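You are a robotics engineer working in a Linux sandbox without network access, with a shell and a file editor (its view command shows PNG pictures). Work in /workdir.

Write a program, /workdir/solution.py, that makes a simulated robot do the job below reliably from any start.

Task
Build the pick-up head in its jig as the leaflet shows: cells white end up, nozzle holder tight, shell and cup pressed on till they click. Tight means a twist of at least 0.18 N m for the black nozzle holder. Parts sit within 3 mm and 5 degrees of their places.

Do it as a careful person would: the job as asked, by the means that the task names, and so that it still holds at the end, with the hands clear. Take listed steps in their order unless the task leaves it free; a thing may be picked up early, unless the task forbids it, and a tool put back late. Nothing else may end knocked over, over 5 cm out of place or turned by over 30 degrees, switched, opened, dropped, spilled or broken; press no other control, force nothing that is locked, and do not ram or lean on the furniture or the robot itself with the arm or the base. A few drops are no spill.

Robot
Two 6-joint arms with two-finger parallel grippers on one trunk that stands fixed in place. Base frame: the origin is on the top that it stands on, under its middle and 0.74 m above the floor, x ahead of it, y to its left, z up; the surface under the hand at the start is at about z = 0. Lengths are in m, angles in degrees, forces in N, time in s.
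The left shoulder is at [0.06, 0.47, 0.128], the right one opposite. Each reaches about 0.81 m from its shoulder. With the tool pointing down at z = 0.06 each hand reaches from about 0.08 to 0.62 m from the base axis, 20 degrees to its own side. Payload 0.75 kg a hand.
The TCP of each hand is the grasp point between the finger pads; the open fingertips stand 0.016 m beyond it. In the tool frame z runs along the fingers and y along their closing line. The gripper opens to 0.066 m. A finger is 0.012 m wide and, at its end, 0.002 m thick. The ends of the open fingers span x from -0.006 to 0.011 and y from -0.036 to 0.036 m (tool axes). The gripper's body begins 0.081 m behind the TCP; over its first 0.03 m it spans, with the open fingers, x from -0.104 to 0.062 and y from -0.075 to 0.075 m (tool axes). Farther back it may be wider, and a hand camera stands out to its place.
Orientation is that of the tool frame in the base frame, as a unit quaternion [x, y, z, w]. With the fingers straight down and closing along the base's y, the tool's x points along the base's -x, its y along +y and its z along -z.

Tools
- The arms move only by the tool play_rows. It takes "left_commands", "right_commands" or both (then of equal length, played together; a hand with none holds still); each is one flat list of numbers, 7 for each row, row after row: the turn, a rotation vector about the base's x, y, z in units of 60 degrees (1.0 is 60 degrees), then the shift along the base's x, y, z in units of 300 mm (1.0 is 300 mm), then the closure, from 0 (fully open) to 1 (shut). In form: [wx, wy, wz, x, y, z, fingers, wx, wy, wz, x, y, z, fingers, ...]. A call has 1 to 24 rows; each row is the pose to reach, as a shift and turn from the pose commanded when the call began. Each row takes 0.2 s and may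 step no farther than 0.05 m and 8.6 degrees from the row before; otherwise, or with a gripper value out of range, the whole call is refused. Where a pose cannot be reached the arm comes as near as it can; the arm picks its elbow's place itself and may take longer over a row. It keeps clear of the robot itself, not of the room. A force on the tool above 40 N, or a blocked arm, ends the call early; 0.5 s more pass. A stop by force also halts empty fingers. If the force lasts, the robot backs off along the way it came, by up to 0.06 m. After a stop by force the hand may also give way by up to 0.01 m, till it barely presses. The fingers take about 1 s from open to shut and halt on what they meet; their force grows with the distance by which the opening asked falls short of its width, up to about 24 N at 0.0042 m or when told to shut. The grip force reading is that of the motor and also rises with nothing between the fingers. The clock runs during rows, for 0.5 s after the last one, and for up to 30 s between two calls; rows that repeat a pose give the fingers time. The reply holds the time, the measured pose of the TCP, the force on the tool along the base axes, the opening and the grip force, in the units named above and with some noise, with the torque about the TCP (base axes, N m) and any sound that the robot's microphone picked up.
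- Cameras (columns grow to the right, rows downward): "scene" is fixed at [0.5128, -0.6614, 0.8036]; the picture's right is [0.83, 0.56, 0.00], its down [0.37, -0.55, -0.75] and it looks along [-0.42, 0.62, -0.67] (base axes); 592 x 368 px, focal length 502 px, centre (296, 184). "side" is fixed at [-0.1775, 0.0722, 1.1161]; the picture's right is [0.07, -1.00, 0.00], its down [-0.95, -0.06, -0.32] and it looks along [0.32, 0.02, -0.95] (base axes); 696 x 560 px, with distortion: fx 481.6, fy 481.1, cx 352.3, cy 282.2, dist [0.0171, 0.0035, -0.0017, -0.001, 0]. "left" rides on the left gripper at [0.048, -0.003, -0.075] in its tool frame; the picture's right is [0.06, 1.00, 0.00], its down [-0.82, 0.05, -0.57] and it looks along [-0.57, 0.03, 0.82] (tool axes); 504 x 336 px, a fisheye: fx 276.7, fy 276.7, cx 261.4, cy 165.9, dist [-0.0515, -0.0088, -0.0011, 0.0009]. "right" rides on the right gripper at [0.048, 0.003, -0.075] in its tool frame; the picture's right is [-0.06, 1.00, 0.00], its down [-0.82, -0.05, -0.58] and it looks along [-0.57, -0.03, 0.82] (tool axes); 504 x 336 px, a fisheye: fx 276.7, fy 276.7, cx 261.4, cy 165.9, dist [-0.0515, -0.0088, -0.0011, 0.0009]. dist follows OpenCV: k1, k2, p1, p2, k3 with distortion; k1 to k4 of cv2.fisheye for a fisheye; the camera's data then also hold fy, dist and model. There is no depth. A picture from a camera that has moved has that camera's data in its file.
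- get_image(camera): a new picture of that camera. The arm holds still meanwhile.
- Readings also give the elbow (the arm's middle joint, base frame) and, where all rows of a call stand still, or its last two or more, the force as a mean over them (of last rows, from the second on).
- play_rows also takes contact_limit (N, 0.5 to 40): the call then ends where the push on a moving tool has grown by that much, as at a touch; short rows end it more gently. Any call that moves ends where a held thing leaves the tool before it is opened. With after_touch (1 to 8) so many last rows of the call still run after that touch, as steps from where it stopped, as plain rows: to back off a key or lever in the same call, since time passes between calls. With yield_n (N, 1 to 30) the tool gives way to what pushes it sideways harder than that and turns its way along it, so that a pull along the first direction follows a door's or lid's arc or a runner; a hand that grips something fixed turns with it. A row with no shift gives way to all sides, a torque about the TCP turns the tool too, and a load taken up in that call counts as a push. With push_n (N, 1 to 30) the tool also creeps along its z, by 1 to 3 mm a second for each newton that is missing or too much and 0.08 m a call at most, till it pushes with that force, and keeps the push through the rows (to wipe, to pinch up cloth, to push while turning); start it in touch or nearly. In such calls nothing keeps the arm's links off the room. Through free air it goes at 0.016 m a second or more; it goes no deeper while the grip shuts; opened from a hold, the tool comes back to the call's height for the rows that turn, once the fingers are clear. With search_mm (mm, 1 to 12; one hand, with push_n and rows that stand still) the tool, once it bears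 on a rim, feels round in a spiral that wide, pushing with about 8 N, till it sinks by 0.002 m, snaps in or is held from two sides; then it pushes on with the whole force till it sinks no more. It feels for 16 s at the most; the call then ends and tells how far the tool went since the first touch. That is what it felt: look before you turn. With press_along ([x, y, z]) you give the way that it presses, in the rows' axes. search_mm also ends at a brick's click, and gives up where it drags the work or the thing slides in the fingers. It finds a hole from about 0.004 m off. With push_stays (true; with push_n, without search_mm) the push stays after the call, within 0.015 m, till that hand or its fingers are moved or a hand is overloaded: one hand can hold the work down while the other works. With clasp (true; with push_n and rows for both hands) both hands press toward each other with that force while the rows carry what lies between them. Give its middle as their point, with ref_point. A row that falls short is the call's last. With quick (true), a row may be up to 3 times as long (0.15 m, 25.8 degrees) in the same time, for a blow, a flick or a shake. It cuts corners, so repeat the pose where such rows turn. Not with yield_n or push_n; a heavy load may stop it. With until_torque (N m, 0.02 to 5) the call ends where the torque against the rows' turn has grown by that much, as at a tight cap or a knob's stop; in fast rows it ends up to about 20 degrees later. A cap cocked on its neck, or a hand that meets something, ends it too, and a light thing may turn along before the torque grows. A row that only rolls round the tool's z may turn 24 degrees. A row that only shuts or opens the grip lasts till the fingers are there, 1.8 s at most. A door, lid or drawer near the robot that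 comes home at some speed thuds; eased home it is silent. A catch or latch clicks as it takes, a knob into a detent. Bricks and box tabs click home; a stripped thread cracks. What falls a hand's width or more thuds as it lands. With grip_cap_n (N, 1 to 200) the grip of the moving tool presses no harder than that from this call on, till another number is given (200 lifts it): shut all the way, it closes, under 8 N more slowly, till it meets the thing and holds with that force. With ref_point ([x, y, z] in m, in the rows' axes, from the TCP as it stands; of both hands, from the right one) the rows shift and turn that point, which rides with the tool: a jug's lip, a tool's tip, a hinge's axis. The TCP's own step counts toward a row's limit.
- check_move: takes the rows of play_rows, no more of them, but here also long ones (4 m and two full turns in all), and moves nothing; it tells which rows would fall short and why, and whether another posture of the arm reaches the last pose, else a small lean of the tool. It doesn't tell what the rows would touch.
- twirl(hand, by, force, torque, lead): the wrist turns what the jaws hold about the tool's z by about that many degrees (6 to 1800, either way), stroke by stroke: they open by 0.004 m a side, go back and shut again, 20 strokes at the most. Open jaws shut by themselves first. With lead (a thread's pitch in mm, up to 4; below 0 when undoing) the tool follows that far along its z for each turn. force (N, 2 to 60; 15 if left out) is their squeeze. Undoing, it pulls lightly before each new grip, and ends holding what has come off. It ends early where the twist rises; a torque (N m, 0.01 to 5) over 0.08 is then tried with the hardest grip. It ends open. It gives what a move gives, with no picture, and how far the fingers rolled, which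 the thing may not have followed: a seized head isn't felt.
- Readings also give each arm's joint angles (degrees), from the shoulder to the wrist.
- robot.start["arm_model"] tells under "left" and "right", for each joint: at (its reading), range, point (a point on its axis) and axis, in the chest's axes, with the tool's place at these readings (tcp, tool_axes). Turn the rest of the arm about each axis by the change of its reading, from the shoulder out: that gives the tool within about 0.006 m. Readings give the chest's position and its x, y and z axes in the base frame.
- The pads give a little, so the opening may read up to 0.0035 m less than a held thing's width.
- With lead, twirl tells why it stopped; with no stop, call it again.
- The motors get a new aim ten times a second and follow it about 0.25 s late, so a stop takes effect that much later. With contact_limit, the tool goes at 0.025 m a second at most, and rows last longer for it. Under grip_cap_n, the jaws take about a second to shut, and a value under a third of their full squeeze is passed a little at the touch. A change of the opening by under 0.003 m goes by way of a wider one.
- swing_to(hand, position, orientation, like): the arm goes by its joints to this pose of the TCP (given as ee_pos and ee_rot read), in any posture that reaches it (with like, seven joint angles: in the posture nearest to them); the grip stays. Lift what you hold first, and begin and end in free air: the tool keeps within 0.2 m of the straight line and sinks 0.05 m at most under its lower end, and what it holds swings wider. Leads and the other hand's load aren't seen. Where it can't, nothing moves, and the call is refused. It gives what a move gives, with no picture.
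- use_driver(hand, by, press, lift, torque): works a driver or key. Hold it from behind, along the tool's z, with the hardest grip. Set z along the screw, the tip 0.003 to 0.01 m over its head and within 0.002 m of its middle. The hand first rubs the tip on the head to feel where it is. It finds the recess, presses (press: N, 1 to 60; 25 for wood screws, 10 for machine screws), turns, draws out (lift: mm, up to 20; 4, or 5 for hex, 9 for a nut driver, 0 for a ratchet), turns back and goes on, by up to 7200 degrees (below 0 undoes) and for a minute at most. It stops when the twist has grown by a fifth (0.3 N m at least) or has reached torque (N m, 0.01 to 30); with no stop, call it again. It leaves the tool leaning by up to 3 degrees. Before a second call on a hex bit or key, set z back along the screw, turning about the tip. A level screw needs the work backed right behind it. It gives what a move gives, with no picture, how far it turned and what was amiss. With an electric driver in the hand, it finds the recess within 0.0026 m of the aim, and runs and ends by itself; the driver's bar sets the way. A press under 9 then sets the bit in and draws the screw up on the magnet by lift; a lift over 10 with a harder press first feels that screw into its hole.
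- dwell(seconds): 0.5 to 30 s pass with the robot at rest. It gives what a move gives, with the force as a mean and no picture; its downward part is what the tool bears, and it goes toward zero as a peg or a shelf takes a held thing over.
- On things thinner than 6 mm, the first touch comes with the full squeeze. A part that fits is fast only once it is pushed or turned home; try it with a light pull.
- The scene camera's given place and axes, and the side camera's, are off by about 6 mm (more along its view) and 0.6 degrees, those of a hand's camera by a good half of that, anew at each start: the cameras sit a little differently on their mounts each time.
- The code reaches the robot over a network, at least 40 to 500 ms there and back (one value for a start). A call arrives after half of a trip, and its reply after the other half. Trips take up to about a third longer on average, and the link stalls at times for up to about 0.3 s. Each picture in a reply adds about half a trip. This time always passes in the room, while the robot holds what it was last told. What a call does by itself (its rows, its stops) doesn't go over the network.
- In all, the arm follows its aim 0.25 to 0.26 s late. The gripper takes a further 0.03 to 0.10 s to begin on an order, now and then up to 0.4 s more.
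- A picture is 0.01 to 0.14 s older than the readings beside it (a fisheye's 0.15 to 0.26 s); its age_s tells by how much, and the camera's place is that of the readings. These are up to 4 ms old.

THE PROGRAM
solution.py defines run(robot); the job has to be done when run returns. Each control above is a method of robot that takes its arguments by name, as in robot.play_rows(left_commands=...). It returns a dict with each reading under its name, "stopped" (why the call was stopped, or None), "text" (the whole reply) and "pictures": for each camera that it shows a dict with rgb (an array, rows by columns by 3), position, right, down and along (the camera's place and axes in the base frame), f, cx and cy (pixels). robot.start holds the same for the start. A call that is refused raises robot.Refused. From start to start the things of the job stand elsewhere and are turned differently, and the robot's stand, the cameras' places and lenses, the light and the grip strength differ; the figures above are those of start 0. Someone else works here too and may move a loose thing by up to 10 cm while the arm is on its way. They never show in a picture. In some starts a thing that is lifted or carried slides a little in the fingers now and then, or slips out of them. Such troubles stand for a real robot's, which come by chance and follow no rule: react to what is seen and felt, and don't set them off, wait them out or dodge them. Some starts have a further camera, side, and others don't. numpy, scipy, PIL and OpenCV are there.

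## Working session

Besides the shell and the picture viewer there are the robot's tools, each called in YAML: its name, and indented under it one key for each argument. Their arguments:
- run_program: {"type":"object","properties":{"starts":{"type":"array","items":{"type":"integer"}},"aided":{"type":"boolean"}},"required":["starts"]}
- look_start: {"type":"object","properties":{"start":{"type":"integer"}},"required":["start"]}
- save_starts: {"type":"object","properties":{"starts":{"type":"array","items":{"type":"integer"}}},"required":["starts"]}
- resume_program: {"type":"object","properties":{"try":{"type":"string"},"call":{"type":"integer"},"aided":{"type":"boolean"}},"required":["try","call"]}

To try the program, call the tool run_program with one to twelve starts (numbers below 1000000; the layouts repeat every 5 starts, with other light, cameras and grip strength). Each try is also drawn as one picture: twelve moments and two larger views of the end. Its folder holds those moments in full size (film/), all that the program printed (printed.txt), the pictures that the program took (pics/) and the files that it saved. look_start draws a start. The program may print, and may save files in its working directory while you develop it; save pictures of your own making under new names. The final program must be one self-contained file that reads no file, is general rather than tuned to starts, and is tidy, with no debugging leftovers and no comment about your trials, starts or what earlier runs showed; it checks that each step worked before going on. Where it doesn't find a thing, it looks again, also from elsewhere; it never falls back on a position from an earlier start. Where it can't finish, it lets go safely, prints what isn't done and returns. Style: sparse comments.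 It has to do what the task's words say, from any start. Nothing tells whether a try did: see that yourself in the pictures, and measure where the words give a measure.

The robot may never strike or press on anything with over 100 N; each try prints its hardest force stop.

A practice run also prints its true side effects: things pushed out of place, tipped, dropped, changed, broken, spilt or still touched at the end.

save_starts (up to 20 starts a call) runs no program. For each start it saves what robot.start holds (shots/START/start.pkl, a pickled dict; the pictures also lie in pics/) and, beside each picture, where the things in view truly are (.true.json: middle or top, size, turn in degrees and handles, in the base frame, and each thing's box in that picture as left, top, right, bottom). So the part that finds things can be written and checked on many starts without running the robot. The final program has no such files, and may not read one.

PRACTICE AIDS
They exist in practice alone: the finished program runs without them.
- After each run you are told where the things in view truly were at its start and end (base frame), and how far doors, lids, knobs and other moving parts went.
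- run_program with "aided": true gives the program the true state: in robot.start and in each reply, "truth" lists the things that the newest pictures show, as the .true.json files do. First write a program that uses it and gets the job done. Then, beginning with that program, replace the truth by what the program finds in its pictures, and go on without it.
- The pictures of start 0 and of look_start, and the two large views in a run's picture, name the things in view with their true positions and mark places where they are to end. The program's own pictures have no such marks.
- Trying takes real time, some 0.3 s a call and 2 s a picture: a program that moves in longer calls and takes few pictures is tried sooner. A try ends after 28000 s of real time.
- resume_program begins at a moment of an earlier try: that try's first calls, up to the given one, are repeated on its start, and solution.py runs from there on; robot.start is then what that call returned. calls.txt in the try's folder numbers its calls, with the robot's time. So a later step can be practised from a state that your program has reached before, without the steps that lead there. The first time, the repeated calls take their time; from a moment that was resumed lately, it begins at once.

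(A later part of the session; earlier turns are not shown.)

```bash
cd /workdir; cat src/e_map.py src/f_room.py
```

```text
def spread(shift, lift, tilt, turn):
    """Standard deviations of a nudge, from mm and degrees."""
    return np.array([shift * MM, shift * MM, lift * MM, tilt * DEG, tilt * DEG, turn * DEG])


SLACK = spread(0.8, 0.8, 0.25, 0.25)
JITTER = spread(0.15, 0.15, 0.07, 0.07)
ARM_ERRORS = np.r_[np.full(6, 3 * DEG), np.full(3, 2.5 * MM), SLACK]
ROUND = ("rest", "cell", "pump", "filter", "seal ring", "nozzle holder", "cup")
Fit = namedtuple("Fit", "share edges info pull")


class Body:
    """A thing of the job; place is its pose on the bench or, while it is held, in the hand."""

    def __init__(self, kind, place=None):
        self.kind, self.solids, self.place = kind, SHAPES[kind], place
        self.holder = self.slot = None
        self.fitted = False
        self.height = max(s.z1 for s in self.solids)
        self.radius = max(np.hypot(*(s.half + abs(s.at))) + max(s.r, s.radius(s.z1)) for s in self.solids)
        self.pose = place

    @property
    def middle(self):
        return apply(self.pose, UP * self.height / 2)

    def distance(self, X):
        X = apply(inv(self.pose), X)
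        return np.min([s.distance(X) for s in self.solids], 0)

    def leeway(self, along, across):
        """The doubt that comes of sliding, by so many mm, along the bench or the pads and across them."""
        if self.holder is None:
            return np.diag(spread(along, across, across, along) ** 2)
        root = lever(self.place[:3, 3]) * [along * MM, across * MM, along * MM, across * 2 * DEG, along * 1.5 * DEG, across * 2 * DEG]
        return root @ root.T


class Map:
    """A Kalman filter over the poses of the bodies and the errors of the arms."""

    def __init__(self, arms, bodies):
        self.arms, self.bodies = arms, bodies
        for i, arm in enumerate(arms):
            arm.slot, arm.last_look = np.arange(15) + 15 * i, arm.q
        for i, body in enumerate(bodies):
            body.slot = np.arange(6) + 15 * len(arms) + 6 * i
        self.P = np.diag(np.r_[np.tile(ARM_ERRORS, len(arms)), np.zeros(6 * len(bodies))] ** 2)
        self.random = np.random.default_rng(0)

    @property
    def known(self):
        return [b for b in self.bodies if b.place is not None]

    def refresh(self, view=None):
        for body in self.known:
            hand = body.holder
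            body.pose = body.place if hand is None else hand.true_pose(view.q if view and view.arm is hand else hand.q) @ body.place
        if view:
            view.pose = view.arm.true_pose(view.q) @ view.arm.mount

    def hand_rows(self, arm, q, point):
        """How a point that rides on the hand is nudged by the state."""
        T, J = arm.forward(q + arm.offsets)
        G = np.zeros((6, len(self.P)))
        G[:, arm.slot] = lever(point - T[:3, 3]) @ np.c_[J, np.eye(6)[:, :3], np.eye(6)]
        return G

    def body_rows(self, body, point):
        G = np.zeros((6, len(self.P)))
        G[:, body.slot] = lever(point - body.pose[:3, 3])
        return G

    def put(self, body, place, sigma, rows=None, holder=None):
        """Sets a body down anew; rows tell how its pose hangs on the rest of the state."""
        body.place, body.holder = place, holder
        rows = np.zeros((6, len(self.P))) if rows is None else rows
        cross = rows @ self.P
        own = cross @ rows.T + np.diag(sigma ** 2)
        self.P[body.slot], self.P[:, body.slot] = cross, cross.T
        self.P[np.ix_(body.slot, body.slot)] = own
        self.refresh()

    def put_on(self, body, parent, offset, sigma):
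        pose = parent.pose @ offset
        self.put(body, pose, sigma, self.body_rows(parent, pose[:3, 3]))

    def loosen(self, body, along, across):
        self.P[np.ix_(body.slot, body.slot)] += body.leeway(along, across)

    def forget(self, body):
        body.place = body.holder = None

    def nudge(self, d, view):
        for arm in self.arms:
            e = d[arm.slot]
            arm.offsets, arm.shift, arm.slack = arm.offsets + e[:6], arm.shift + e[6:9], arm.slack + e[9:]
        for body in self.known:
            body.place = nudged(body.place, d[body.slot])
        self.refresh(view)

    def enter(self, view):
        """Lets the arm's slack wander as far as it has moved, and places the view."""
        arm = view.arm
        kept = np.exp(-np.linalg.norm((view.q - arm.last_look) * [1, 1, 1, 1, 1, 0.5]) / (70 * DEG))
        slot, arm.last_look, arm.slack = arm.slot[9:], view.q, arm.slack * kept
        self.P[slot] *= kept
        self.P[:, slot] *= kept
        self.P[slot, slot] += (1 - kept ** 2) * SLACK ** 2 + JITTER ** 2
        arm.mask_fingers(view)
        self.refresh(view)

    def seen_rows(self, view, body):
        """How the state nudges a body as this camera sees it."""
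        origin = body.pose[:3, 3]
        G = self.body_rows(body, origin)
        if body.holder is view.arm:
            return np.kron(np.eye(2), view.arm.true_pose(view.q)[:3, :3]) @ G
        return G - self.hand_rows(view.arm, view.q, origin)

    def best_guess(self, view, body, doubt, others=()):
        """The nudge, among those that the doubt allows, that lays the body's edges best on the picture."""
        edges = Edges(view, body, self.known + list(others), 4.0)
        if len(edges) < 6:
            return np.zeros(6), None
        values, vectors = np.linalg.eigh(doubt)
        root = vectors * np.sqrt(values.clip(0))
        X, t = edges.placed(body.pose)
        blur = np.sqrt(((view.slopes(X, view.normals(X, t)[1], body.pose[:3, 3]) @ root) ** 2).sum(1).mean())
        best, reach, count = np.zeros(6), 1.6, int(np.clip(25 * blur ** 2, 40, 2000))
        while True:
            trials = best + reach * np.vstack([np.zeros(6), self.random.normal(size=(count, 6))])
            scores = edges.agreement(body.pose, trials @ root.T, float(np.clip(blur * reach / 4, 1.6, 3)))
            k = (scores - 0.004 * (trials ** 2).sum(1)).argmax()
            best, reach, count = trials[k], reach / 3, 150
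            if blur * reach < 0.6:
                return root @ best, scores[k]

    def fit(self, view, body, doubt):
        """Fits a body to a view, within the doubt about its pose. Gives None if too little of it shows."""
        d, score = self.best_guess(view, body, doubt)
        if score is None:
            return None
        if score < 0.25:
            return Fit(0.0, 0, None, None)
        expected = body.pose
        for width in (3.0, 2.0, 2.0):
            body.pose = nudged(expected, d)
            edges = Edges(view, body, self.known)
            body.pose = expected
            if len(edges) < 10:
                return None
            target, n, merit = edges.measure(nudged(expected, d), width)
            # Blur and shade move all the edges of a solid in or out by a part of a pixel.
            swell = (edges.source[:, None] == np.arange(len(body.solids))) * edges.outward[:, None]
            grown = np.zeros(len(body.solids))
            for _ in range(3):
                pose = nudged(expected, d)
                X = edges.placed(pose)[0]
                miss = ((target - view.project(X)) * n).sum(1)
                J = view.slopes(X, n, pose[:3, 3])
                weight = merit / (1 + ((miss - swell @ grown) / (0.3 * width)) ** 2) * min(3.0, 120 / len(edges))
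                K = np.c_[J, swell]
                A, b = K.T @ (K * weight[:, None]), K.T @ (weight * (miss + J @ d))
                own = np.linalg.inv(A[6:, 6:] + np.eye(len(grown)) / 0.4 ** 2)
                info, pull = A[:6, :6] - A[:6, 6:] @ own @ A[6:, :6], b[:6] - A[:6, 6:] @ own @ b[6:]
                gain = np.linalg.inv(np.eye(6) + info @ doubt)
                d = doubt @ gain @ pull
                grown = own @ (b[6:] - A[6:, :6] @ d)
        share = ((merit > 0) & (abs(miss - swell @ grown) < 1)).mean()
        return Fit(share if d @ gain @ pull < 45 else min(share, 0.4), len(edges), gain @ info, gain @ pull)

    def track(self, view, body):
        """Corrects the map by one body in a view. Gives the share of its edges that match."""
        G = self.seen_rows(view, body)
        fit = self.fit(view, body, G @ self.P @ G.T)
        if fit is None:
            return None
        if fit.share < 0.8:
            wider = self.P.copy()
            wider[np.ix_(body.slot, body.slot)] += body.leeway(3.0, 0.3)
            moved = self.fit(view, body, G @ wider @ G.T)
            if moved and moved.edges > 20 and moved.share > max(fit.share + 0.15, 0.6):
                fit, self.P = moved, wider
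        if fit.share >= 0.45:
            cross = self.P @ G.T
            self.P = self.P - cross @ fit.info @ cross.T
            self.P = (self.P + self.P.T) / 2
            self.nudge(cross @ fit.pull, view)
        return fit.share

    def observe(self, view):
        """Updates the map from all that a view shows; view.match tells how well each body was seen."""
        self.enter(view)
        view.match = {}
        eye = view.pose[:3, 3]
        near = [b for b in self.known if np.linalg.norm(b.middle - eye) < 0.42 and b.holder in (None, view.arm) and b.kind != "rest"]
        for body in sorted(near, key=lambda b: (b.holder is None, -b.radius / np.linalg.norm(b.middle - eye))):
            if body.holder is None:
                self.loosen(body, 0.05, 0.005)
            view.match[body] = self.track(view, body)
        return view

    def discover(self, view, group, stances, yaws, allowed):
        """Seeks a group of bodies, given with their offsets, all over a view. Gives a score and a pose."""
        self.refresh(view)
        found = []
        for stance in stances:
            stand_ins = [Body(b.kind, stance @ offset) for b, offset in group]
            for pose in candidates(view, stand_ins, yaws, allowed):
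                scores = []
                for stand_in in stand_ins:
                    stand_in.pose = pose @ stand_in.place
                for stand_in in stand_ins:
                    if stand_in.kind != "rest":
                        scores.append(self.best_guess(view, stand_in, np.diag(spread(3, 3, 1, 3) ** 2), stand_ins)[1])
                if scores[0] is not None:
                    found.append((np.mean([0.3 if s is None else s for s in scores]), pose @ stance))
        return max(found, key=lambda f: f[0], default=(0, None))


def surface(bodies, margin=0.009):
    """Points on the bodies and on the table round them, as seen from above and sorted by material."""
    reach = max(np.linalg.norm(b.middle[:2]) + max(b.radius, b.height / 2) for b in bodies) + margin
    steps = np.arange(-reach, reach, 0.0015)
    grid = np.stack(np.meshgrid(steps, steps, [0.0]), -1).reshape(-1, 3)
    eye = 5 * UP
    rays = unit(grid - eye)
    depth, material = -eye[2] / rays[:, 2], np.zeros(len(grid), int)
    for body in bodies:
        for solid in body.solids:
            d = solid.cast(apply(inv(body.pose), eye), rays @ body.pose[:3, :3])[0]
            material[d < depth], depth = solid.material, np.minimum(d, depth)
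    X = eye + rays * depth[:, None]
    outside = cv2.distanceTransform((material == 0).reshape(len(steps), -1).astype(np.uint8), cv2.DIST_L2, 3).ravel() * 0.0015
    wanted = (material > 0) | (abs(outside - 0.8 * margin) < 0.2 * margin)
    groups = [np.flatnonzero(wanted & (material == m)) for m in sorted(set(material), key=lambda m: m == 0)]
    return [(X[g[np.linspace(0, len(g) - 1, 23).astype(int)]], material[g[0]]) for g in groups if len(g) > 4]


def candidates(view, bodies, yaws, allowed, count=4):
    """The places on the table where bodies that are posed about the origin look most like what the view shows."""
    groups = surface(bodies)
    pitch = 0.005 if len(bodies) > 1 else 0.003
    spots = np.stack(np.meshgrid(np.arange(-0.14, 0.37, pitch), np.arange(-0.43, 0.43, pitch), [0.0]), -1)[:, :, 0]
    points = np.vstack([np.c_[X, np.full(len(X), m)] for X, m in groups if m])
    key = points[np.linalg.norm(points[:, :2], axis=1).argmin()]
    uv, eye = view.project(spots + UP * key[2]), view.pose[:3, 3]
    alike = np.max([likeness(view.sample(view.tones, uv), m) for _, m in groups if m], 0)
    spots = spots[(alike > 0.15) & view.sees(uv) & allowed(spots) & (np.linalg.norm(spots - eye, axis=-1) < 1.5 * eye[2])]
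    poses = np.c_[np.repeat(spots, len(yaws), 0), np.tile(yaws, len(spots))]
    score = np.zeros(len(poses))
    for part, size in ((slice(0, 23, 6), 3000), (slice(None), 300)):
        score[:] = 0
        for X, material in groups if len(poses) else []:
            c, s = np.cos(poses[:, 3:]), np.sin(poses[:, 3:])
            x, y, z = X[part].T
            uv = view.project(poses[:, None, :3] + np.stack([c * x - s * y, s * x + c * y, z + 0 * c], -1))
            seen = view.sees(uv)
            score += np.log(((likeness(view.sample(view.tones, uv), material) * seen).sum(1) + 0.02 * len(x))
                            / (seen.sum(1) + 0.2 * len(x))) / len(groups)
        order = np.argsort(-score)[:size]
        poses, score = poses[order], score[order]
    picked = []
    for pose in poses[score > np.log(0.2)]:
        if len(picked) < count and all(np.linalg.norm(pose[:2] - p[:2]) > 0.012 or abs(wrap(pose[3] - p[3])) > 0.6 for p in picked):
            picked.append(pose)
    return [standing(x, y, yaw) for x, y, _, yaw in picked]


# Balls (x, y, z, radius) for the hand behind its fingers, the robot's leaning mast and the arms' feet.
HAND = np.array([[-85, 0, -105, 26], [-50, 0, -100, 24], [48, 0, -85, 15], [0, 0, -110, 36],
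                 [0, 58, -97, 20], [0, -58, -97, 20]]) * MM
TRUNK = np.array([[0, 0, 0.012, 0.046], [0, 0, 0.05, 0.034]]
                 + [[0.02 - 0.32 * z, 0, z, 0.018] for z in np.arange(0.06, 0.5, 0.015)]
                 + [[x, y, z, r] for y in (-0.47, 0.47) for x, z, r in
                    ((0.06, 0.03, 0.065), (0.06, 0.12, 0.05), (0.06, 0.19, 0.03), (-0.07, 0.02, 0.05))])
LEAFLET_WIDTH = 0.42


def hand_balls(pose, opening):
    z = np.array([16, 8, 0, -8, -16, -30, -45, -65])
    back, front = np.interp(z, [-40, 16], [-21, -2]), np.interp(z, [-40, 16], [21, 10])
    thick = np.interp(z, [-45, 16], [30, 2])
    fingers = [np.c_[x * MM, s * (y * MM + opening / 2), z * MM, 0 * z]
               for x in (back, (back + front) / 2, front) for y in (0 * z, thick) for s in (-1, 1)]
    balls = np.vstack(fingers + [HAND])
    return apply(pose, balls[:, :3]), balls[:, 3]


class Room:
    """What the hands must keep clear of: the robot's trunk and the leaflets that lean at the back of the bench."""

    def __init__(self):
        self.rows = np.arange(-0.34, 0.345, 0.005)
        self.foot = np.full(len(self.rows), 0.34)

    def find_leaflet(self, views, bodies):
        """Lays a straight sheet over as much of what looks like paper as it can."""
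        columns = np.arange(0.15, 0.46, 0.005)
        spots = np.stack(np.meshgrid(columns, self.rows, [0.0]), -1)[:, :, 0]
        seen = [in_sight(view, spots, bodies) / np.linalg.norm(spots - view.pose[:3, 3], axis=-1) ** 4 for view in views]
        votes = sum(s * contrast(view.sample(view.tones, view.project(spots)), WHITE, TABLE) for s, view in zip(seen, views))
        behind = np.cumsum((votes / (sum(seen) + 20))[:, ::-1], 1)[:, ::-1]
        sheets = []
        for middle in self.rows[::2]:
            rows = np.flatnonzero(abs(self.rows - middle) < LEAFLET_WIDTH / 2)
            for slant in np.arange(-0.25, 0.26, 0.05):
                feet = columns[:, None] + slant * (self.rows[rows] - middle)
                scores = behind[rows, np.searchsorted(columns, feet).clip(0, len(columns) - 1)].sum(1)
                sheets.append((scores.max(), columns[scores.argmax()], middle, slant))
        _, x, middle, slant = max(sheets)
        beyond = (abs(self.rows - middle) - LEAFLET_WIDTH / 2 - 0.02).clip(0)
        self.foot = np.minimum(x - 0.015 + slant * (self.rows - middle) + 3 * beyond, 0.34)

    def behind(self, X):
        """How far points lie behind the leaflet's face."""
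        return (X[..., 0] - np.interp(X[..., 1], self.rows, self.foot) - 0.52 * X[..., 2]) * 0.89

    def crowding(self, pose, opening, bodies=()):
        """Zero for a hand with room all round, about one where it comes close to touching something."""
        X, r = hand_balls(pose, opening)
        trunk = (np.linalg.norm(X[:, None] - TRUNK[:, :3], axis=-1) - TRUNK[:, 3] - r[:, None]).min()
        leaflet = -(self.behind(X) + r).max()
        wanted = 0.007 + r * 0.4
        lacks = [(0.03 - trunk) / 0.015, (0.015 - leaflet) / 0.015, (0.4 * r - X[:, 2] + r).max() / 0.004]
        lacks += [((wanted - b.distance(X) + r) / wanted).max() for b in bodies if np.linalg.norm(b.middle - pose[:3, 3]) < 0.17 + b.radius]
        return (np.clip(lacks, 0, None) ** 2).sum()


def in_sight(view, spots, bodies):
    """Which spots a view shows with none of the bodies in front."""
    eye = view.pose[:3, 3]
    rays = unit(spots - eye).reshape(-1, 3)
    depth = np.min([s.cast(apply(inv(b.pose), eye), rays @ b.pose[:3, :3])[0] for b in bodies for s in b.solids]
                   + [np.full(len(rays), np.inf)], 0)
    return view.sees(view.project(spots)) & np.isinf(depth).reshape(spots.shape[:-1])


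def elbow_out(q):
    """How far the upper arm sticks out beyond the arm's own foot, where a wall may be."""
    return (0.025 - 0.3 * np.sin(q[1])) * np.sin(q[0]) + 0.045 * abs(np.cos(q[0])) - 0.112


def swung(pose, point, turn):
    return frame(point, rot(turn)) @ frame(-point) @ pose


def raised(pose, height):
    return frame(UP * height) @ pose


def pointing_down(point, yaw):
    return frame(point, rot(UP * yaw) @ DOWN)


def tucked(arm, pose, near=None):
    """Joint readings for a pose, with the hand leaning outward as far as it takes to keep the elbow in."""
    axis = unit(np.cross(UP, pose[:3, 3] - arm.shoulder))
    for lean in np.arange(0, 50, 2) * DEG:
        q = arm.joints_for(swung(pose, pose[:3, 3], axis * lean), near)
        if q is None or elbow_out(q) < 0:
            return q
```

```bash
cd /workdir; cat src/g_job.py src/h_job.py src/z_dev.py x_all.py
```

```text
STATIONS = [(0.22, 0.24, 180), (0.1, 0.27, -90), (0.12, 0.22, -90), (0.13, 0.15, -90), (0.14, 0.06, -90)]
ALL_ROUND = np.arange(0, 360, 5) * DEG


class Bench:
    """Knows where the things are, and gets the hands from place to place among them."""

    def __init__(self, robot):
        self.room = Room()
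        self.arms = [Arm(robot, "left"), Arm(robot, "right")]
        self.jig, self.plate, self.rack, self.rest = map(Body, ("jig", "end plate", "rack", "rest"))
        self.parts = [Body(kind) for kind in ("cell", "cell", "pump", "shell", "filter", "seal ring", "nozzle holder", "cup")]
        cell, other_cell, pump, self.shell, self.filter, self.ring, self.holder, self.cup = self.parts
        self.map = Map(self.arms, [self.jig, self.plate, self.rack, self.rest] + self.parts)
        racked = [(b, frame([0.045 * i - 0.0675, 0, 0.004])) for i, b in enumerate((self.filter, pump, cell, other_cell))]
        self.groups = [[(self.jig, np.eye(4)), (self.plate, frame(UP * 0.008))], [(self.rack, np.eye(4))] + racked,
                       [(self.ring, frame(UP * 0.012)), (self.rest, np.eye(4))]]
        self.groups += [[(b, np.eye(4))] for b in (self.shell, self.holder, self.cup)]

    def look(self, arm):
        return self.map.observe(arm.picture())

    def sees(self, arm, body):
        return (self.look(arm).match.get(body) or 0) >= 0.45

    def others(self, part):
        return [b for b in self.map.known if b is not part and b.holder is None]

    def headroom(self, arm, pose):
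        """How far a pose has to be raised to pass over everything that stands on the bench."""
        X, r = hand_balls(pose, arm.opening)
        if arm.load:
            ends = apply(pose @ arm.load.place, [0 * UP, arm.load.height * UP])
            X, r = np.vstack([X, ends]), np.r_[r, 0.005, 0.005]
        tops = [b.middle[2] + b.height / 2 + 0.02 - 1.5 * (np.linalg.norm((X - b.middle)[:, :2], axis=1) - r - 0.05).clip(0)
                for b in self.others(None)]
        return max(0, (np.max(tops + [0.085 + 0 * r], 0) + r - X[:, 2]).max())

    def overhead(self, arm, q):
        pose = arm.true_pose(q)
        lifts = np.linspace(self.headroom(arm, pose), 0, 6)
        return next((p for p in (tucked(arm, raised(pose, h), q) for h in lifts) if p is not None), q)

    def travel(self, arm, goal, stay_up=False):
        """Up, across and down to a pose, round the mast where it is in the way."""
        self.map.refresh()
        end = tucked(arm, goal)
        if end is None:
            raise Trouble(f"the {arm.name} arm cannot reach {goal[:3, 3].round(3)}")
        aside = arm.joints_for(pointing_down([0.17, 0.15 * arm.side, 0.16], -arm.side * 70 * DEG))
        routes = []
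        for keys in ([arm.q, end], [arm.q, np.r_[aside[:5], arm.q[5]], np.r_[aside[:5], end[5]], end]):
            across = [self.overhead(arm, q) for q in [arm.q] + [q for a, b in zip(keys, keys[1:]) for q in arm.line(a, b, 0.03)]]
            worst = max(self.room.crowding(arm.true_pose(q), arm.opening) for q in across)
            routes.append((max(worst, 0.3) + 0.01 * len(across), across))
            if worst < 0.3:
                break
        across = min(routes, key=lambda r: r[0])[1]
        down = [] if stay_up else arm.line(across[-1], end, 0.012)
        arm.follow(arm.line(arm.q, across[0], 0.015) + across[1:] + down, 0.25)
        self.map.refresh()

    def station(self, arm, x, y, facing, z=0.24):
        self.travel(arm, pointing_down([x, y * arm.side, z], facing * arm.side * DEG))

    def park(self, arm):
        self.station(arm, 0.28, 0.38, -30, 0.28)

    def engage(self, arm):
        """Gets the other arm out of this one's way."""
        for other in self.arms:
            if other is not arm and np.linalg.norm(other.pose[:3, 3] - [0.28, 0.38 * other.side, 0.28]) > 0.06:
                self.park(other)

    def enter(self, view, group, stances=(np.eye(4),), yaws=None):
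        """Puts a group into the map if the view shows it."""
        body, offset = group[0]
        if yaws is None:
            yaws = ALL_ROUND[:1 if body.kind in ROUND else 18 if body is self.shell else None]
        score, pose = self.map.discover(view, group, stances, yaws, lambda spots: self.room.behind(spots) < 0.01)
        if score < 0.45:
            return False
        rows = self.map.hand_rows(view.arm, view.q, pose[:3, 3]) * np.array([1, 1, 0, 0, 0, 1])[:, None]
        self.map.put(body, pose @ offset, spread(6, 0.1, 0.1, 4), rows)
        for part, place in group[1:]:
            self.map.put_on(part, body, inv(offset) @ place, spread(0.4, 0.1, 0.4, 0.7))
        for part, _ in group:
            view.match[part] = part is self.rest or self.map.track(view, part)
        if (view.match[body] or 0) < 0.45:
            for part, _ in group:
                self.map.forget(part)
        return body.place is not None

    def enter_missing(self, view):
        for group in self.groups:
            if group[0][0].place is None:
                self.enter(view, group)

    def survey(self):
        for arm in self.arms:
            x, y, z = arm.pose[:3, 3]
            if z < 0.27:
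                arm.glide(frame([min(x, 0.32), y, 0.28], arm.pose[:3, :3]))
            self.park(arm)
        seen = []
        for arm in self.arms:
            views = []
            for station in STATIONS:
                self.station(arm, *station)
                views.append(arm.picture())
            self.park(arm)
            arm.calibrate(views)
            for view in views:
                self.enter_missing(self.map.observe(view))
            seen += views
        for view in seen:
            self.map.refresh(view)
        self.room.find_leaflet(seen, self.map.known)
        for body in self.map.known:
            if self.room.behind(body.pose[:3, 3]) > 0.01:
                self.map.forget(body)
        for view in seen:
            self.enter_missing(view)

    def spot(self, view, part):
        """Seeks a part all over a view."""
        return any(self.enter(view, group) for group in self.groups if any(b is part for b, _ in group))

    def seek(self, part):
        for arm in self.arms:
            self.engage(arm)
            for station in STATIONS:
                self.station(arm, *station)
                if self.spot(self.look(arm), part):
                    return
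        raise Trouble(f"the {part.kind} is nowhere to be seen")


# Width between the pads, opening to come with, TCP height on the part and its axis ahead of the TCP, lift to clear, squeeze.
Grip = namedtuple("Grip", "width opening height ahead lift force")
GRIPS = {"cell": Grip(0.014, 0.034, 0.043, 0.0025, 0.032, 200),
         "pump": Grip(0.0155, 0.034, 0.046, 0.002, 0.032, 200),
         "shell": Grip(0.046, 0.066, 0.046, 0.0025, 0.045, 200),
         "filter": Grip(0.014, 0.034, 0.029, 0.004, 0.025, 200),
         "seal ring": Grip(0.036, 0.05, 0.0145, 0.004, 0.02, 8),
         "nozzle holder": Grip(0.032, 0.054, 0.024, 0.0, 0.05, 200),
         "cup": Grip(0.0145, 0.034, 0.019, 0.004, 0.025, 200)}
# The body that takes a part, the part's place in it, how far it goes in from the mouth, and how far the hand goes with it.
Seat = namedtuple("Seat", "base place depth lead_in")
PECKS = np.array([[0, 0], [0, 0], [0, 0], [0.8, 0], [-0.8, 0], [0, 0.8], [0, -0.8], [0, 0],
                  [1.1, 1.1], [-1.1, -1.1], [1.1, -1.1], [-1.1, 1.1], [2, 0], [-2, 0], [0, 2], [0, -2]]) * MM


def seat(base, x, y, z, depth, lead_in):
    return Seat(base, frame(np.array([x, y, z]) * MM), depth * MM, lead_in * MM)


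class Job(Bench):
    def awkwardness(self, arm, pose, lift, opening, part):
        """The cost of having the hand at a pose and lift above it; infinite where the arm cannot."""
        low = arm.joints_for(pose)
        high = None if low is None else arm.joints_for(raised(pose, lift), low)
        if high is None or max(elbow_out(low), elbow_out(high)) > 0:
            return np.inf
        strain = (low[5] / (130 * DEG)) ** 4 + (low[3] / (60 * DEG)) ** 2 + max(0, 1.2 - high[2] / (40 * DEG)) * 3
        return 3 * self.room.crowding(pose, opening, self.others(part)) + 0.3 * strain + 0.05 * abs(low[5] - arm.q[5])

    def turns(self, part):
        return ALL_ROUND[::2 if part.kind in ROUND else 18]

    def best_turn(self, arm, part, seat, held):
        """The cost and the best turn about the vertical for a part, held so, in its seat."""
        grip, costs = GRIPS[part.kind], []
        for turn in self.turns(part):
            pose = raised(seat.base.pose @ seat.place @ standing(0, 0, turn), seat.depth - seat.lead_in)
            cost = self.awkwardness(arm, pose @ inv(held), grip.lift, grip.width + 0.008, part)
            costs.append((cost + 3 * (part is self.shell and turn != 0), turn))
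        return min(costs)

    def plan_grasp(self, arm, part, seat):
        """The cost of taking a part to its seat, and the hand's pose for it in the part's own axes."""
        grip, best = GRIPS[part.kind], (np.inf, None)
        for lean in np.array([0, 12, -12, 20, -20, 28, -28, 35, -35]) * DEG:
            cost = (lean / (22 * DEG)) ** 2 + 0.3 * (lean != 0)
            hold = frame(UP * grip.height, rot([0, lean, 0]) @ DOWN) @ frame([-grip.ahead, 0, 0])
            if cost < best[0] and part.kind in ROUND:
                cost += self.best_turn(arm, part, seat, inv(hold))[0]
            for turn in self.turns(part) if cost < best[0] else []:
                T = standing(0, 0, turn) @ hold
                total = cost + self.awkwardness(arm, part.pose @ T, grip.lift, grip.opening, part)
                if total < best[0] and part.kind not in ROUND:
                    total += self.best_turn(arm, part, seat, inv(T))[0]
                best = min(best, (total, T), key=lambda c: c[0])
        return best

    def take_hold(self, arm, part):
        """Enters a part as held: the pads have centred it and set it parallel to themselves."""
        held = inv(arm.pose) @ part.pose
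        pivot = apply(held, UP * GRIPS[part.kind].height)
        if part.kind in ROUND:
            axis = held[:3, 2]
            turn = np.cross(axis, unit(axis * [1, 0, 1]))
        else:
            face = held[:3, abs(held[1, :2]).argmax()]
            turn = np.cross(face * np.sign(face[1]), [0, 1, 0])
        self.map.put(part, frame([0, -pivot[1], 0]) @ swung(held, pivot, turn), np.zeros(6), holder=arm)
        self.map.loosen(part, 1.0, 0.25)
        arm.load = part
        for group in self.groups:
            if len(group) > 1 and any(b is part for b, _ in group):
                group[:] = [(b, offset) for b, offset in group if b is not part]
                for body, _ in group:
                    self.map.loosen(body, 1.5, 0.1)

    def holds(self, arm):
        return abs(arm.opening - GRIPS[arm.load.kind].width) < 0.004

    def fetch(self, part, seat):
        """Takes a part up with the arm that suits it best, and gives that arm."""
        grip = GRIPS[part.kind]
        for _ in range(6):
            if part.place is None:
                self.seek(part)
            if part is self.shell:
                self.square_up(part, seat)
            cost, hold, arm = min((self.plan_grasp(arm, part, seat) + (arm,) for arm in self.arms), key=lambda p: p[0])
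            say('pick', part.kind, arm.name, round(cost, 2), 'lean', np.arccos(-hold[2, 2]) / DEG, 'yaw', heading(part.pose @ hold) / DEG + 180)
            if cost == np.inf:
                raise Trouble(f"the {part.kind} is out of reach")
            self.engage(arm)
            arm.closure = 1 - grip.opening / FULL_OPENING
            planned = part.pose
            self.travel(arm, raised(part.pose @ hold, grip.lift + 0.01), stay_up=True)
            view = self.look(arm)
            if (view.match.get(part) or 0) < 0.45:
                self.map.forget(part)
                self.spot(view, part)
                continue
            if np.linalg.norm(gap(part.pose, planned)[:3]) > 0.012:
                continue
            self.travel(arm, raised(part.pose @ hold, grip.lift))
            if not self.sees(arm, part):
                continue
            arm.come_down(raised(part.pose @ hold, 0.014), grip.lift - 0.018, 0.006)
            if not self.sees(arm, part):
                continue
            for _ in range(5):
                miss = arm.come_down(part.pose @ hold, 0.01)
                say(' at grasp', miss / U6)
                if np.linalg.norm(miss[:3] * [1, 1, 0.7]) < 1.3 * MM:
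                    break
            arm.grip(0, grip.force)
            self.take_hold(arm, part)
            say(' held', arm.opening, arm.reply[arm.name + '_grip_force'], part.place[:3, 3] / MM, part.place[:2, 2] / DEG)
            p = arm.pose
            arm.glide(raised(arm.pose, grip.lift), 0.004)
            say(' lifted', arm.opening, gap(arm.pose, p) / U6)
            self.look(arm)
            return arm
        raise Trouble(f"the {part.kind} could not be picked up")

    def square_up(self, part, seat):
        """Counts a square part's turn from the side that is nearest to its seat's."""
        turn = heading(inv(seat.base.pose) @ part.pose)
        part.place = part.pose = part.pose @ standing(0, 0, wrap(turn, np.pi / 2) - turn)

    def insert(self, arm, part, seat):
        """Feels a held part into the mouth of its seat; where it meets the rim, lifts it and tries again."""
        cost, turn = self.best_turn(arm, part, seat, part.place)
        say('insert', part.kind, round(cost, 2))

        def mouth(height=0.0):
            return raised(seat.base.pose @ seat.place @ standing(0, 0, turn), seat.depth + height)

        def hand(height, aside=(0, 0)):
            return frame([*aside, 0]) @ mouth(height) @ inv(part.place)

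        height = self.headroom(arm, hand(0))
        self.travel(arm, hand(0.01), stay_up=True)
        self.map.loosen(part, 0.3, 0.05)
        self.look(arm)
        for level in np.linspace(height, 0.012, int(height / 0.03) + 2)[1:]:
            arm.glide(hand(level), 0.008)
            self.look(arm)
        for count, aside in enumerate(PECKS):
            for _ in range(3):
                miss = arm.come_down(hand(0.006, aside), 0.006)
                say(' hover', miss / U6, arm.force)
                if np.hypot(*miss[:2]) < 1.3 * MM:
                    break
            if count % 2 == 0:
                self.look(arm)
            free = arm.force[2]
            for _ in range(30):
                miss = gap(arm.pose @ part.place, mouth())[:3] - [*aside, 0]
                say('  step', miss / MM, arm.force, tail(arm.reply))
                if miss[2] < -seat.lead_in or arm.force[2] > free + 3:
                    break
                arm.shove(np.r_[-0.5 * miss[:2] * (miss[2] > -0.002), -0.0015])
            if miss[2] < -min(0.5 * seat.lead_in, 0.004):
                return True
            self.map.loosen(part, 0.7, 0.1)
        return False

    def press(self, arm, point, force):
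        """Presses down, harder step by step, till something snaps in or the force is reached."""
        for _ in range(int(force / 2)):
            if "snap" in arm.heard or "click" in arm.heard or arm.force[2] > force:
                break
            arm.lean_on(point, 3)
            say('  press', gap(arm.pose, frame(point))[:3] / MM, arm.force, tail(arm.reply))
        return "snap" in arm.heard or "click" in arm.heard

    def release(self, arm, part, seat):
        pose = inv(seat.base.pose @ seat.place) @ arm.pose @ part.place
        arm.aim = arm.aim
        arm.play([arm.forward(arm.q)[0]] * 2)
        arm.grip(GRIPS[part.kind].width + 0.008)
        arm.load = None
        turn = heading(pose) - (0 if part.kind in ROUND else wrap(heading(pose), np.pi / 2))
        self.map.put_on(part, seat.base, seat.place @ standing(0, 0, turn), spread(0.4, 3, 0.7, 0.5))
        arm.glide(raised(arm.pose, GRIPS[part.kind].lift), 0.006)
        self.look(arm)
        say(' result', gap(part.pose, seat.base.pose @ seat.place) / U6, truth(part.kind.split()[-1]))


import pickle, time
np.set_printoptions(suppress=True, precision=2, linewidth=200)
U6 = np.array([MM] * 3 + [DEG] * 3)
LOG = []
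def overlay(view, bodies, s=2):
    im = cv2.resize(view.rgb[:, :, ::-1], None, fx=s, fy=s, interpolation=cv2.INTER_CUBIC)
    for b in bodies:
        if np.linalg.norm(b.middle - view.pose[:3, 3]) > 0.45: continue
        E = Edges(view, b, bodies)
        if not len(E): continue
        q, n, wt = E.measure(b.pose, 2); uv = view.project(E.placed(b.pose)[0]); r = abs(((uv - q) * n).sum(1))
        for p, a, c in zip(uv, wt, r): cv2.circle(im, tuple(np.round((p + .5) * s - .5).astype(int)), 1, (0, 0, 255) if a == 0 else (0, 255, 0) if c < .7 else (0, 255, 255), -1)
    return im
class Tap:
    def __init__(s, r): s.r = r; s.start = r.start; s.Refused = r.Refused
    def __getattr__(s, name):
        def call(**k):
            out = getattr(s.r, name)(**k); LOG.append((name, k, out)); return out
        return call

OUT = []
def say(*a):
    OUT.append(' '.join(str(x) for x in a)); open('say.txt', 'w').write('\n'.join(OUT) + '\n')
_look = Job.look
def look(self, arm, *a, **k):
    before = arm.pose
    v = _look(self, arm, *a, **k); n = sum(l[0] == 'get_image' for l in LOG)
    cv2.imwrite(f'o{n:03d}.jpg', overlay(v, self.map.known))
    say(f' look{n} c{len(LOG)}', gap(arm.pose, before) / U6, ' '.join(f'{b.kind[:4]}:{m:.2f}' for b, m in v.match.items() if m is not None), '' if not arm.load else f'held {arm.load.place[:3, 3] / MM} {arm.load.place[:2, 2] / DEG}')
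    return v
Job.look = look
def tail(r):
    return str(r['stopped']) + ' | ' + ' / '.join(l for l in r['text'].split('\n') if not l.startswith(('left_', 'right_', 'chest', 't:', 'left joints', 'right joints')))
import io, base64
STATE = None
class _P(pickle.Pickler):
    def persistent_id(s, o):
        if isinstance(o, Tap): return 'robot'
        if isinstance(o, View): return 'none'
        if isinstance(o, type) and o.__name__ in ('Job', 'Arm', 'Map', 'Body', 'Room', 'Seat'): return o.__name__
        if isinstance(o, list):
            for k, v in SHAPES.items():
                if o is v: return 'S' + k
def checkpoint(job, name):
    for a in job.arms: a.reply = {k: v for k, v in a.reply.items() if k != 'pictures'}
    _P(open(f'state_{name}.pkl', 'wb')).dump(job); say('== checkpoint', name, 'call', len(LOG))
def restore(tap):
    class U(pickle.Unpickler):
        def persistent_load(s, i): return tap if i == 'robot' else None if i == 'none' else globals()[i] if i in ('Job', 'Arm', 'Map', 'Body', 'Room', 'Seat') else SHAPES[i[1:]]
    return U(io.BytesIO(base64.b64decode(STATE))).load()
def truth(name):
    for n, k, o in LOG[::-1]:
        if n == 'get_image': return [(t['centre'], t['tilt']) for t in o.get('truth', []) if name in t['name']]
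def run(robot):
    tap = Tap(robot)
    try:
        job = Job(tap); job.survey()
        plate, shell = job.plate, job.shell
        seats = [seat(plate, 9.6, 9.5, 6, 13.2, 8), seat(plate, 9.6, -9.5, 6, 13.2, 8), seat(plate, -9.4, 0, 6.2, 13, 7),
                 seat(plate, 0, 0, 12.2, 7, 6), seat(shell, 0, 0, 56, 14, 8), seat(shell, 0, 0, 56.1, 12, 8), seat(shell, 0, 0, 60, 10, 8)]
        for part, s in zip(job.parts, seats):
            checkpoint(job, part.kind.split()[-1])
            arm = job.fetch(part, s); arm.heard = ''
            say(job.insert(arm, part, s))
            if part is shell: say(job.press(arm, (arm.pose @ part.place)[:3, 3], 16))
            if part is job.holder: job.look(arm); say(truth('holder')); checkpoint(job, 'twirl'); break
            job.release(arm, part, s)
    finally: pickle.dump((robot.start, LOG), open('log.pkl', 'wb'))
```

```bash
cd /workdir; ls runs/017_start0 | head -100 | tr '\n' ' '; tail -30 runs/017_start0/say.txt | cut -c1-220; cat mont.py; ls runs/017_start0/film; tail -22 runs/017_start0/calls.txt | cut -c1-200
```

```text
calls.txt film film.png log.pkl o011.jpg o012.jpg o013.jpg o014.jpg o015.jpg o016.jpg o017.jpg o018.jpg o019.jpg o020.jpg o021.jpg o022.jpg o023.jpg o024.jpg o025.jpg o026.jpg o027.jpg o028.jpg o029.jpg o030.jpg o031.jpg o032.jpg o033.jpg o034.jpg o035.jpg o036.jpg o037.jpg o038.jpg o039.jpg o040.jpg o041.jpg o042.jpg o043.jpg o044.jpg o045.jpg o046.jpg o047.jpg o048.jpg o049.jpg o050.jpg o051.jpg o052.jpg o053.jpg o054.jpg o055.jpg o056.jpg o057.jpg o058.jpg o059.jpg o060.jpg o061.jpg o062.jpg pics printed.txt say.txt solution.py state_cell.pkl state_filter.pkl state_pump.pkl state_ring.pkl state_shell.pkl insert filter 0.11
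 look55 c182 [ 0.62 -0.62 -0.23 -0.09  0.06  0.08] filt:0.92 rack:1.00 jig:0.91 shel:0.75 seal:0.67 cup:0.96 held [ 2.08  0.03 29.84] [2.33 0.03]
 look56 c184 [-0.1  -0.07 -0.1   0.08  0.09 -0.03] filt:0.92 rack:1.00 jig:0.95 shel:0.83 seal:0.57 cup:0.92 held [ 2.04  0.08 30.04] [ 2.71 -0.03]
 hover [-1.11 -1.1   0.34 -0.09  0.26 -0.17] [-0.3 -0.6  3.1]
 hover [ 0.49 -1.35  0.28 -0.09 -0.15 -0.02] [ 1.3 -1.3  3.3]
 hover [-0.54 -0.77 -0.34  0.14 -0.03 -0.02] [ 1.4 -0.4  3.5]
 look57 c188 [ 0.29 -0.02  0.01 -0.02  0.01 -0.09] filt:0.96 rack:0.93 jig:0.95 shel:0.78 seal:0.58 cup:0.92 held [ 2.01  0.1  30.14] [ 2.82 -0.13]
  step [-0.23 -0.73  5.72] [ 1.4 -0.4  3.5] None | 
  step [-0.84  0.23  2.89] [-0.2 -2.2  2.6] None | 
  step [-0.73 -0.07  2.4 ] [ 0.1 -0.1  3. ] None | 
  step [-0.88 -0.77  0.32] [-0.3 -0.1  2.6] None | 
  step [-0.06 -0.69 -0.68] [-0.2 -1.6  2.5] None | 
  step [ 0.37  0.09 -2.8 ] [-0.2 -1.8  3. ] None | 
  step [ 0.56  0.19 -4.59] [-0.4 -0.6  1.8] None | 
  step [ 0.41  0.06 -5.9 ] [ 1.  -2.2  2.5] None | 
  step [ 0.28  0.47 -7.39] [ 0.6 -2.8  1.9] None | 
  step [ 0.34  0.43 -8.8 ] [-0.5 -1.6  2.7] None | 
True
 look58 c201 [-0.02 -0.    0.12 -0.02  0.02  0.02] rack:1.00 jig:0.92 shel:0.75 seal:0.63 filt:0.74 cup:0.96 
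 result [  0.16   0.2   -1.82  -0.08  -1.35 119.85] [([0.139, 0.09, 0.088], 0)]
== checkpoint ring call 201
pick seal ring left 1.26 lean 0.0 yaw 287.6218900431951
 look59 c203 [-1.24  0.14  0.39  0.01  0.02  0.2 ] jig:0.81 seal:0.90 cup:0.97 
 look60 c205 [-0.52 -0.25 -0.1   0.1  -0.09 -0.07] jig:0.81 seal:0.87 cup:0.98 
 look61 c207 [-0.14  0.08 -0.18  0.03  0.01 -0.03] jig:0.95 seal:0.85 cup:0.88 
 at grasp [ 0.11  0.06 -0.72 -0.06  0.06 -0.06]
 held 0.0352 7.5 [ 3.22  0.   11.69] [-0.02 -0.  ]
 lifted 0.0225 [-0.83  1.11 13.4   0.7   0.24 -0.06]
 look62 c211 [ 0.18 -0.04 -0.03 -0.02  0.01  0.06] seal:0.00 jig:0.86 cup:0.85 held [ 3.22  0.   11.69] [-0.02 -0.  ]
insert seal ring 3.27
import cv2,sys,numpy as np,glob
def mont(files,out,cols=3,s=1.0):
    ims=[cv2.imread(f) if isinstance(f,str) else f for f in files]
    h=max(i.shape[0] for i in ims); w=max(i.shape[1] for i in ims)
    o=[]
    for f,i in zip(files,ims):
        c=np.zeros((h,w,3),np.uint8); c[:i.shape[0],:i.shape[1]]=i
        if s!=1: c=cv2.resize(c,None,fx=s,fy=s,interpolation=cv2.INTER_CUBIC if s>1 else cv2.INTER_AREA)
        if isinstance(f,str): cv2.putText(c,f.split('/')[-1][:-4],(3,14),0,0.5,(0,255,255),1)
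        o.append(c)
    while len(o)%cols: o.append(o[0]*0)
    cv2.imwrite(out,np.vstack([np.hstack(o[i:i+cols]) for i in range(0,len(o),cols)]))
if __name__=='__main__':
    mont(sys.argv[4:],sys.argv[1],int(sys.argv[2]),float(sys.argv[3]))
00_0s.png
01_19s.png
02_46s.png
03_65s.png
04_85s.png
05_107s.png
06_126s.png
07_159s.png
08_191s.png
09_227s.png
10_281s.png
11_320s.png
191 287.3 s play_rows
192 288.6 s play_rows
193 289.9 s play_rows
194 291.2 s play_rows
195 292.4 s play_rows
196 293.8 s play_rows
197 295.0 s play_rows
198 296.1 s play_rows
199 297.6 s play_rows
200 299.4 s play_rows
201 299.6 s get_image
202 305.5 s play_rows
203 305.7 s get_image
204 308.4 s play_rows
205 308.6 s get_image
206 310.1 s play_rows
207 310.3 s get_image
208 312.2 s play_rows
209 314.7 s play_rows
210 316.9 s play_rows
211 317.0 s get_image
212 320.2 s play_rows
```

```bash
cd /workdir; python3 mont.py v/a.png 2 0.75 runs/017_start0/o060.jpg runs/017_start0/o061.jpg runs/017_start0/o062.jpg
```

```text
(no output)
```

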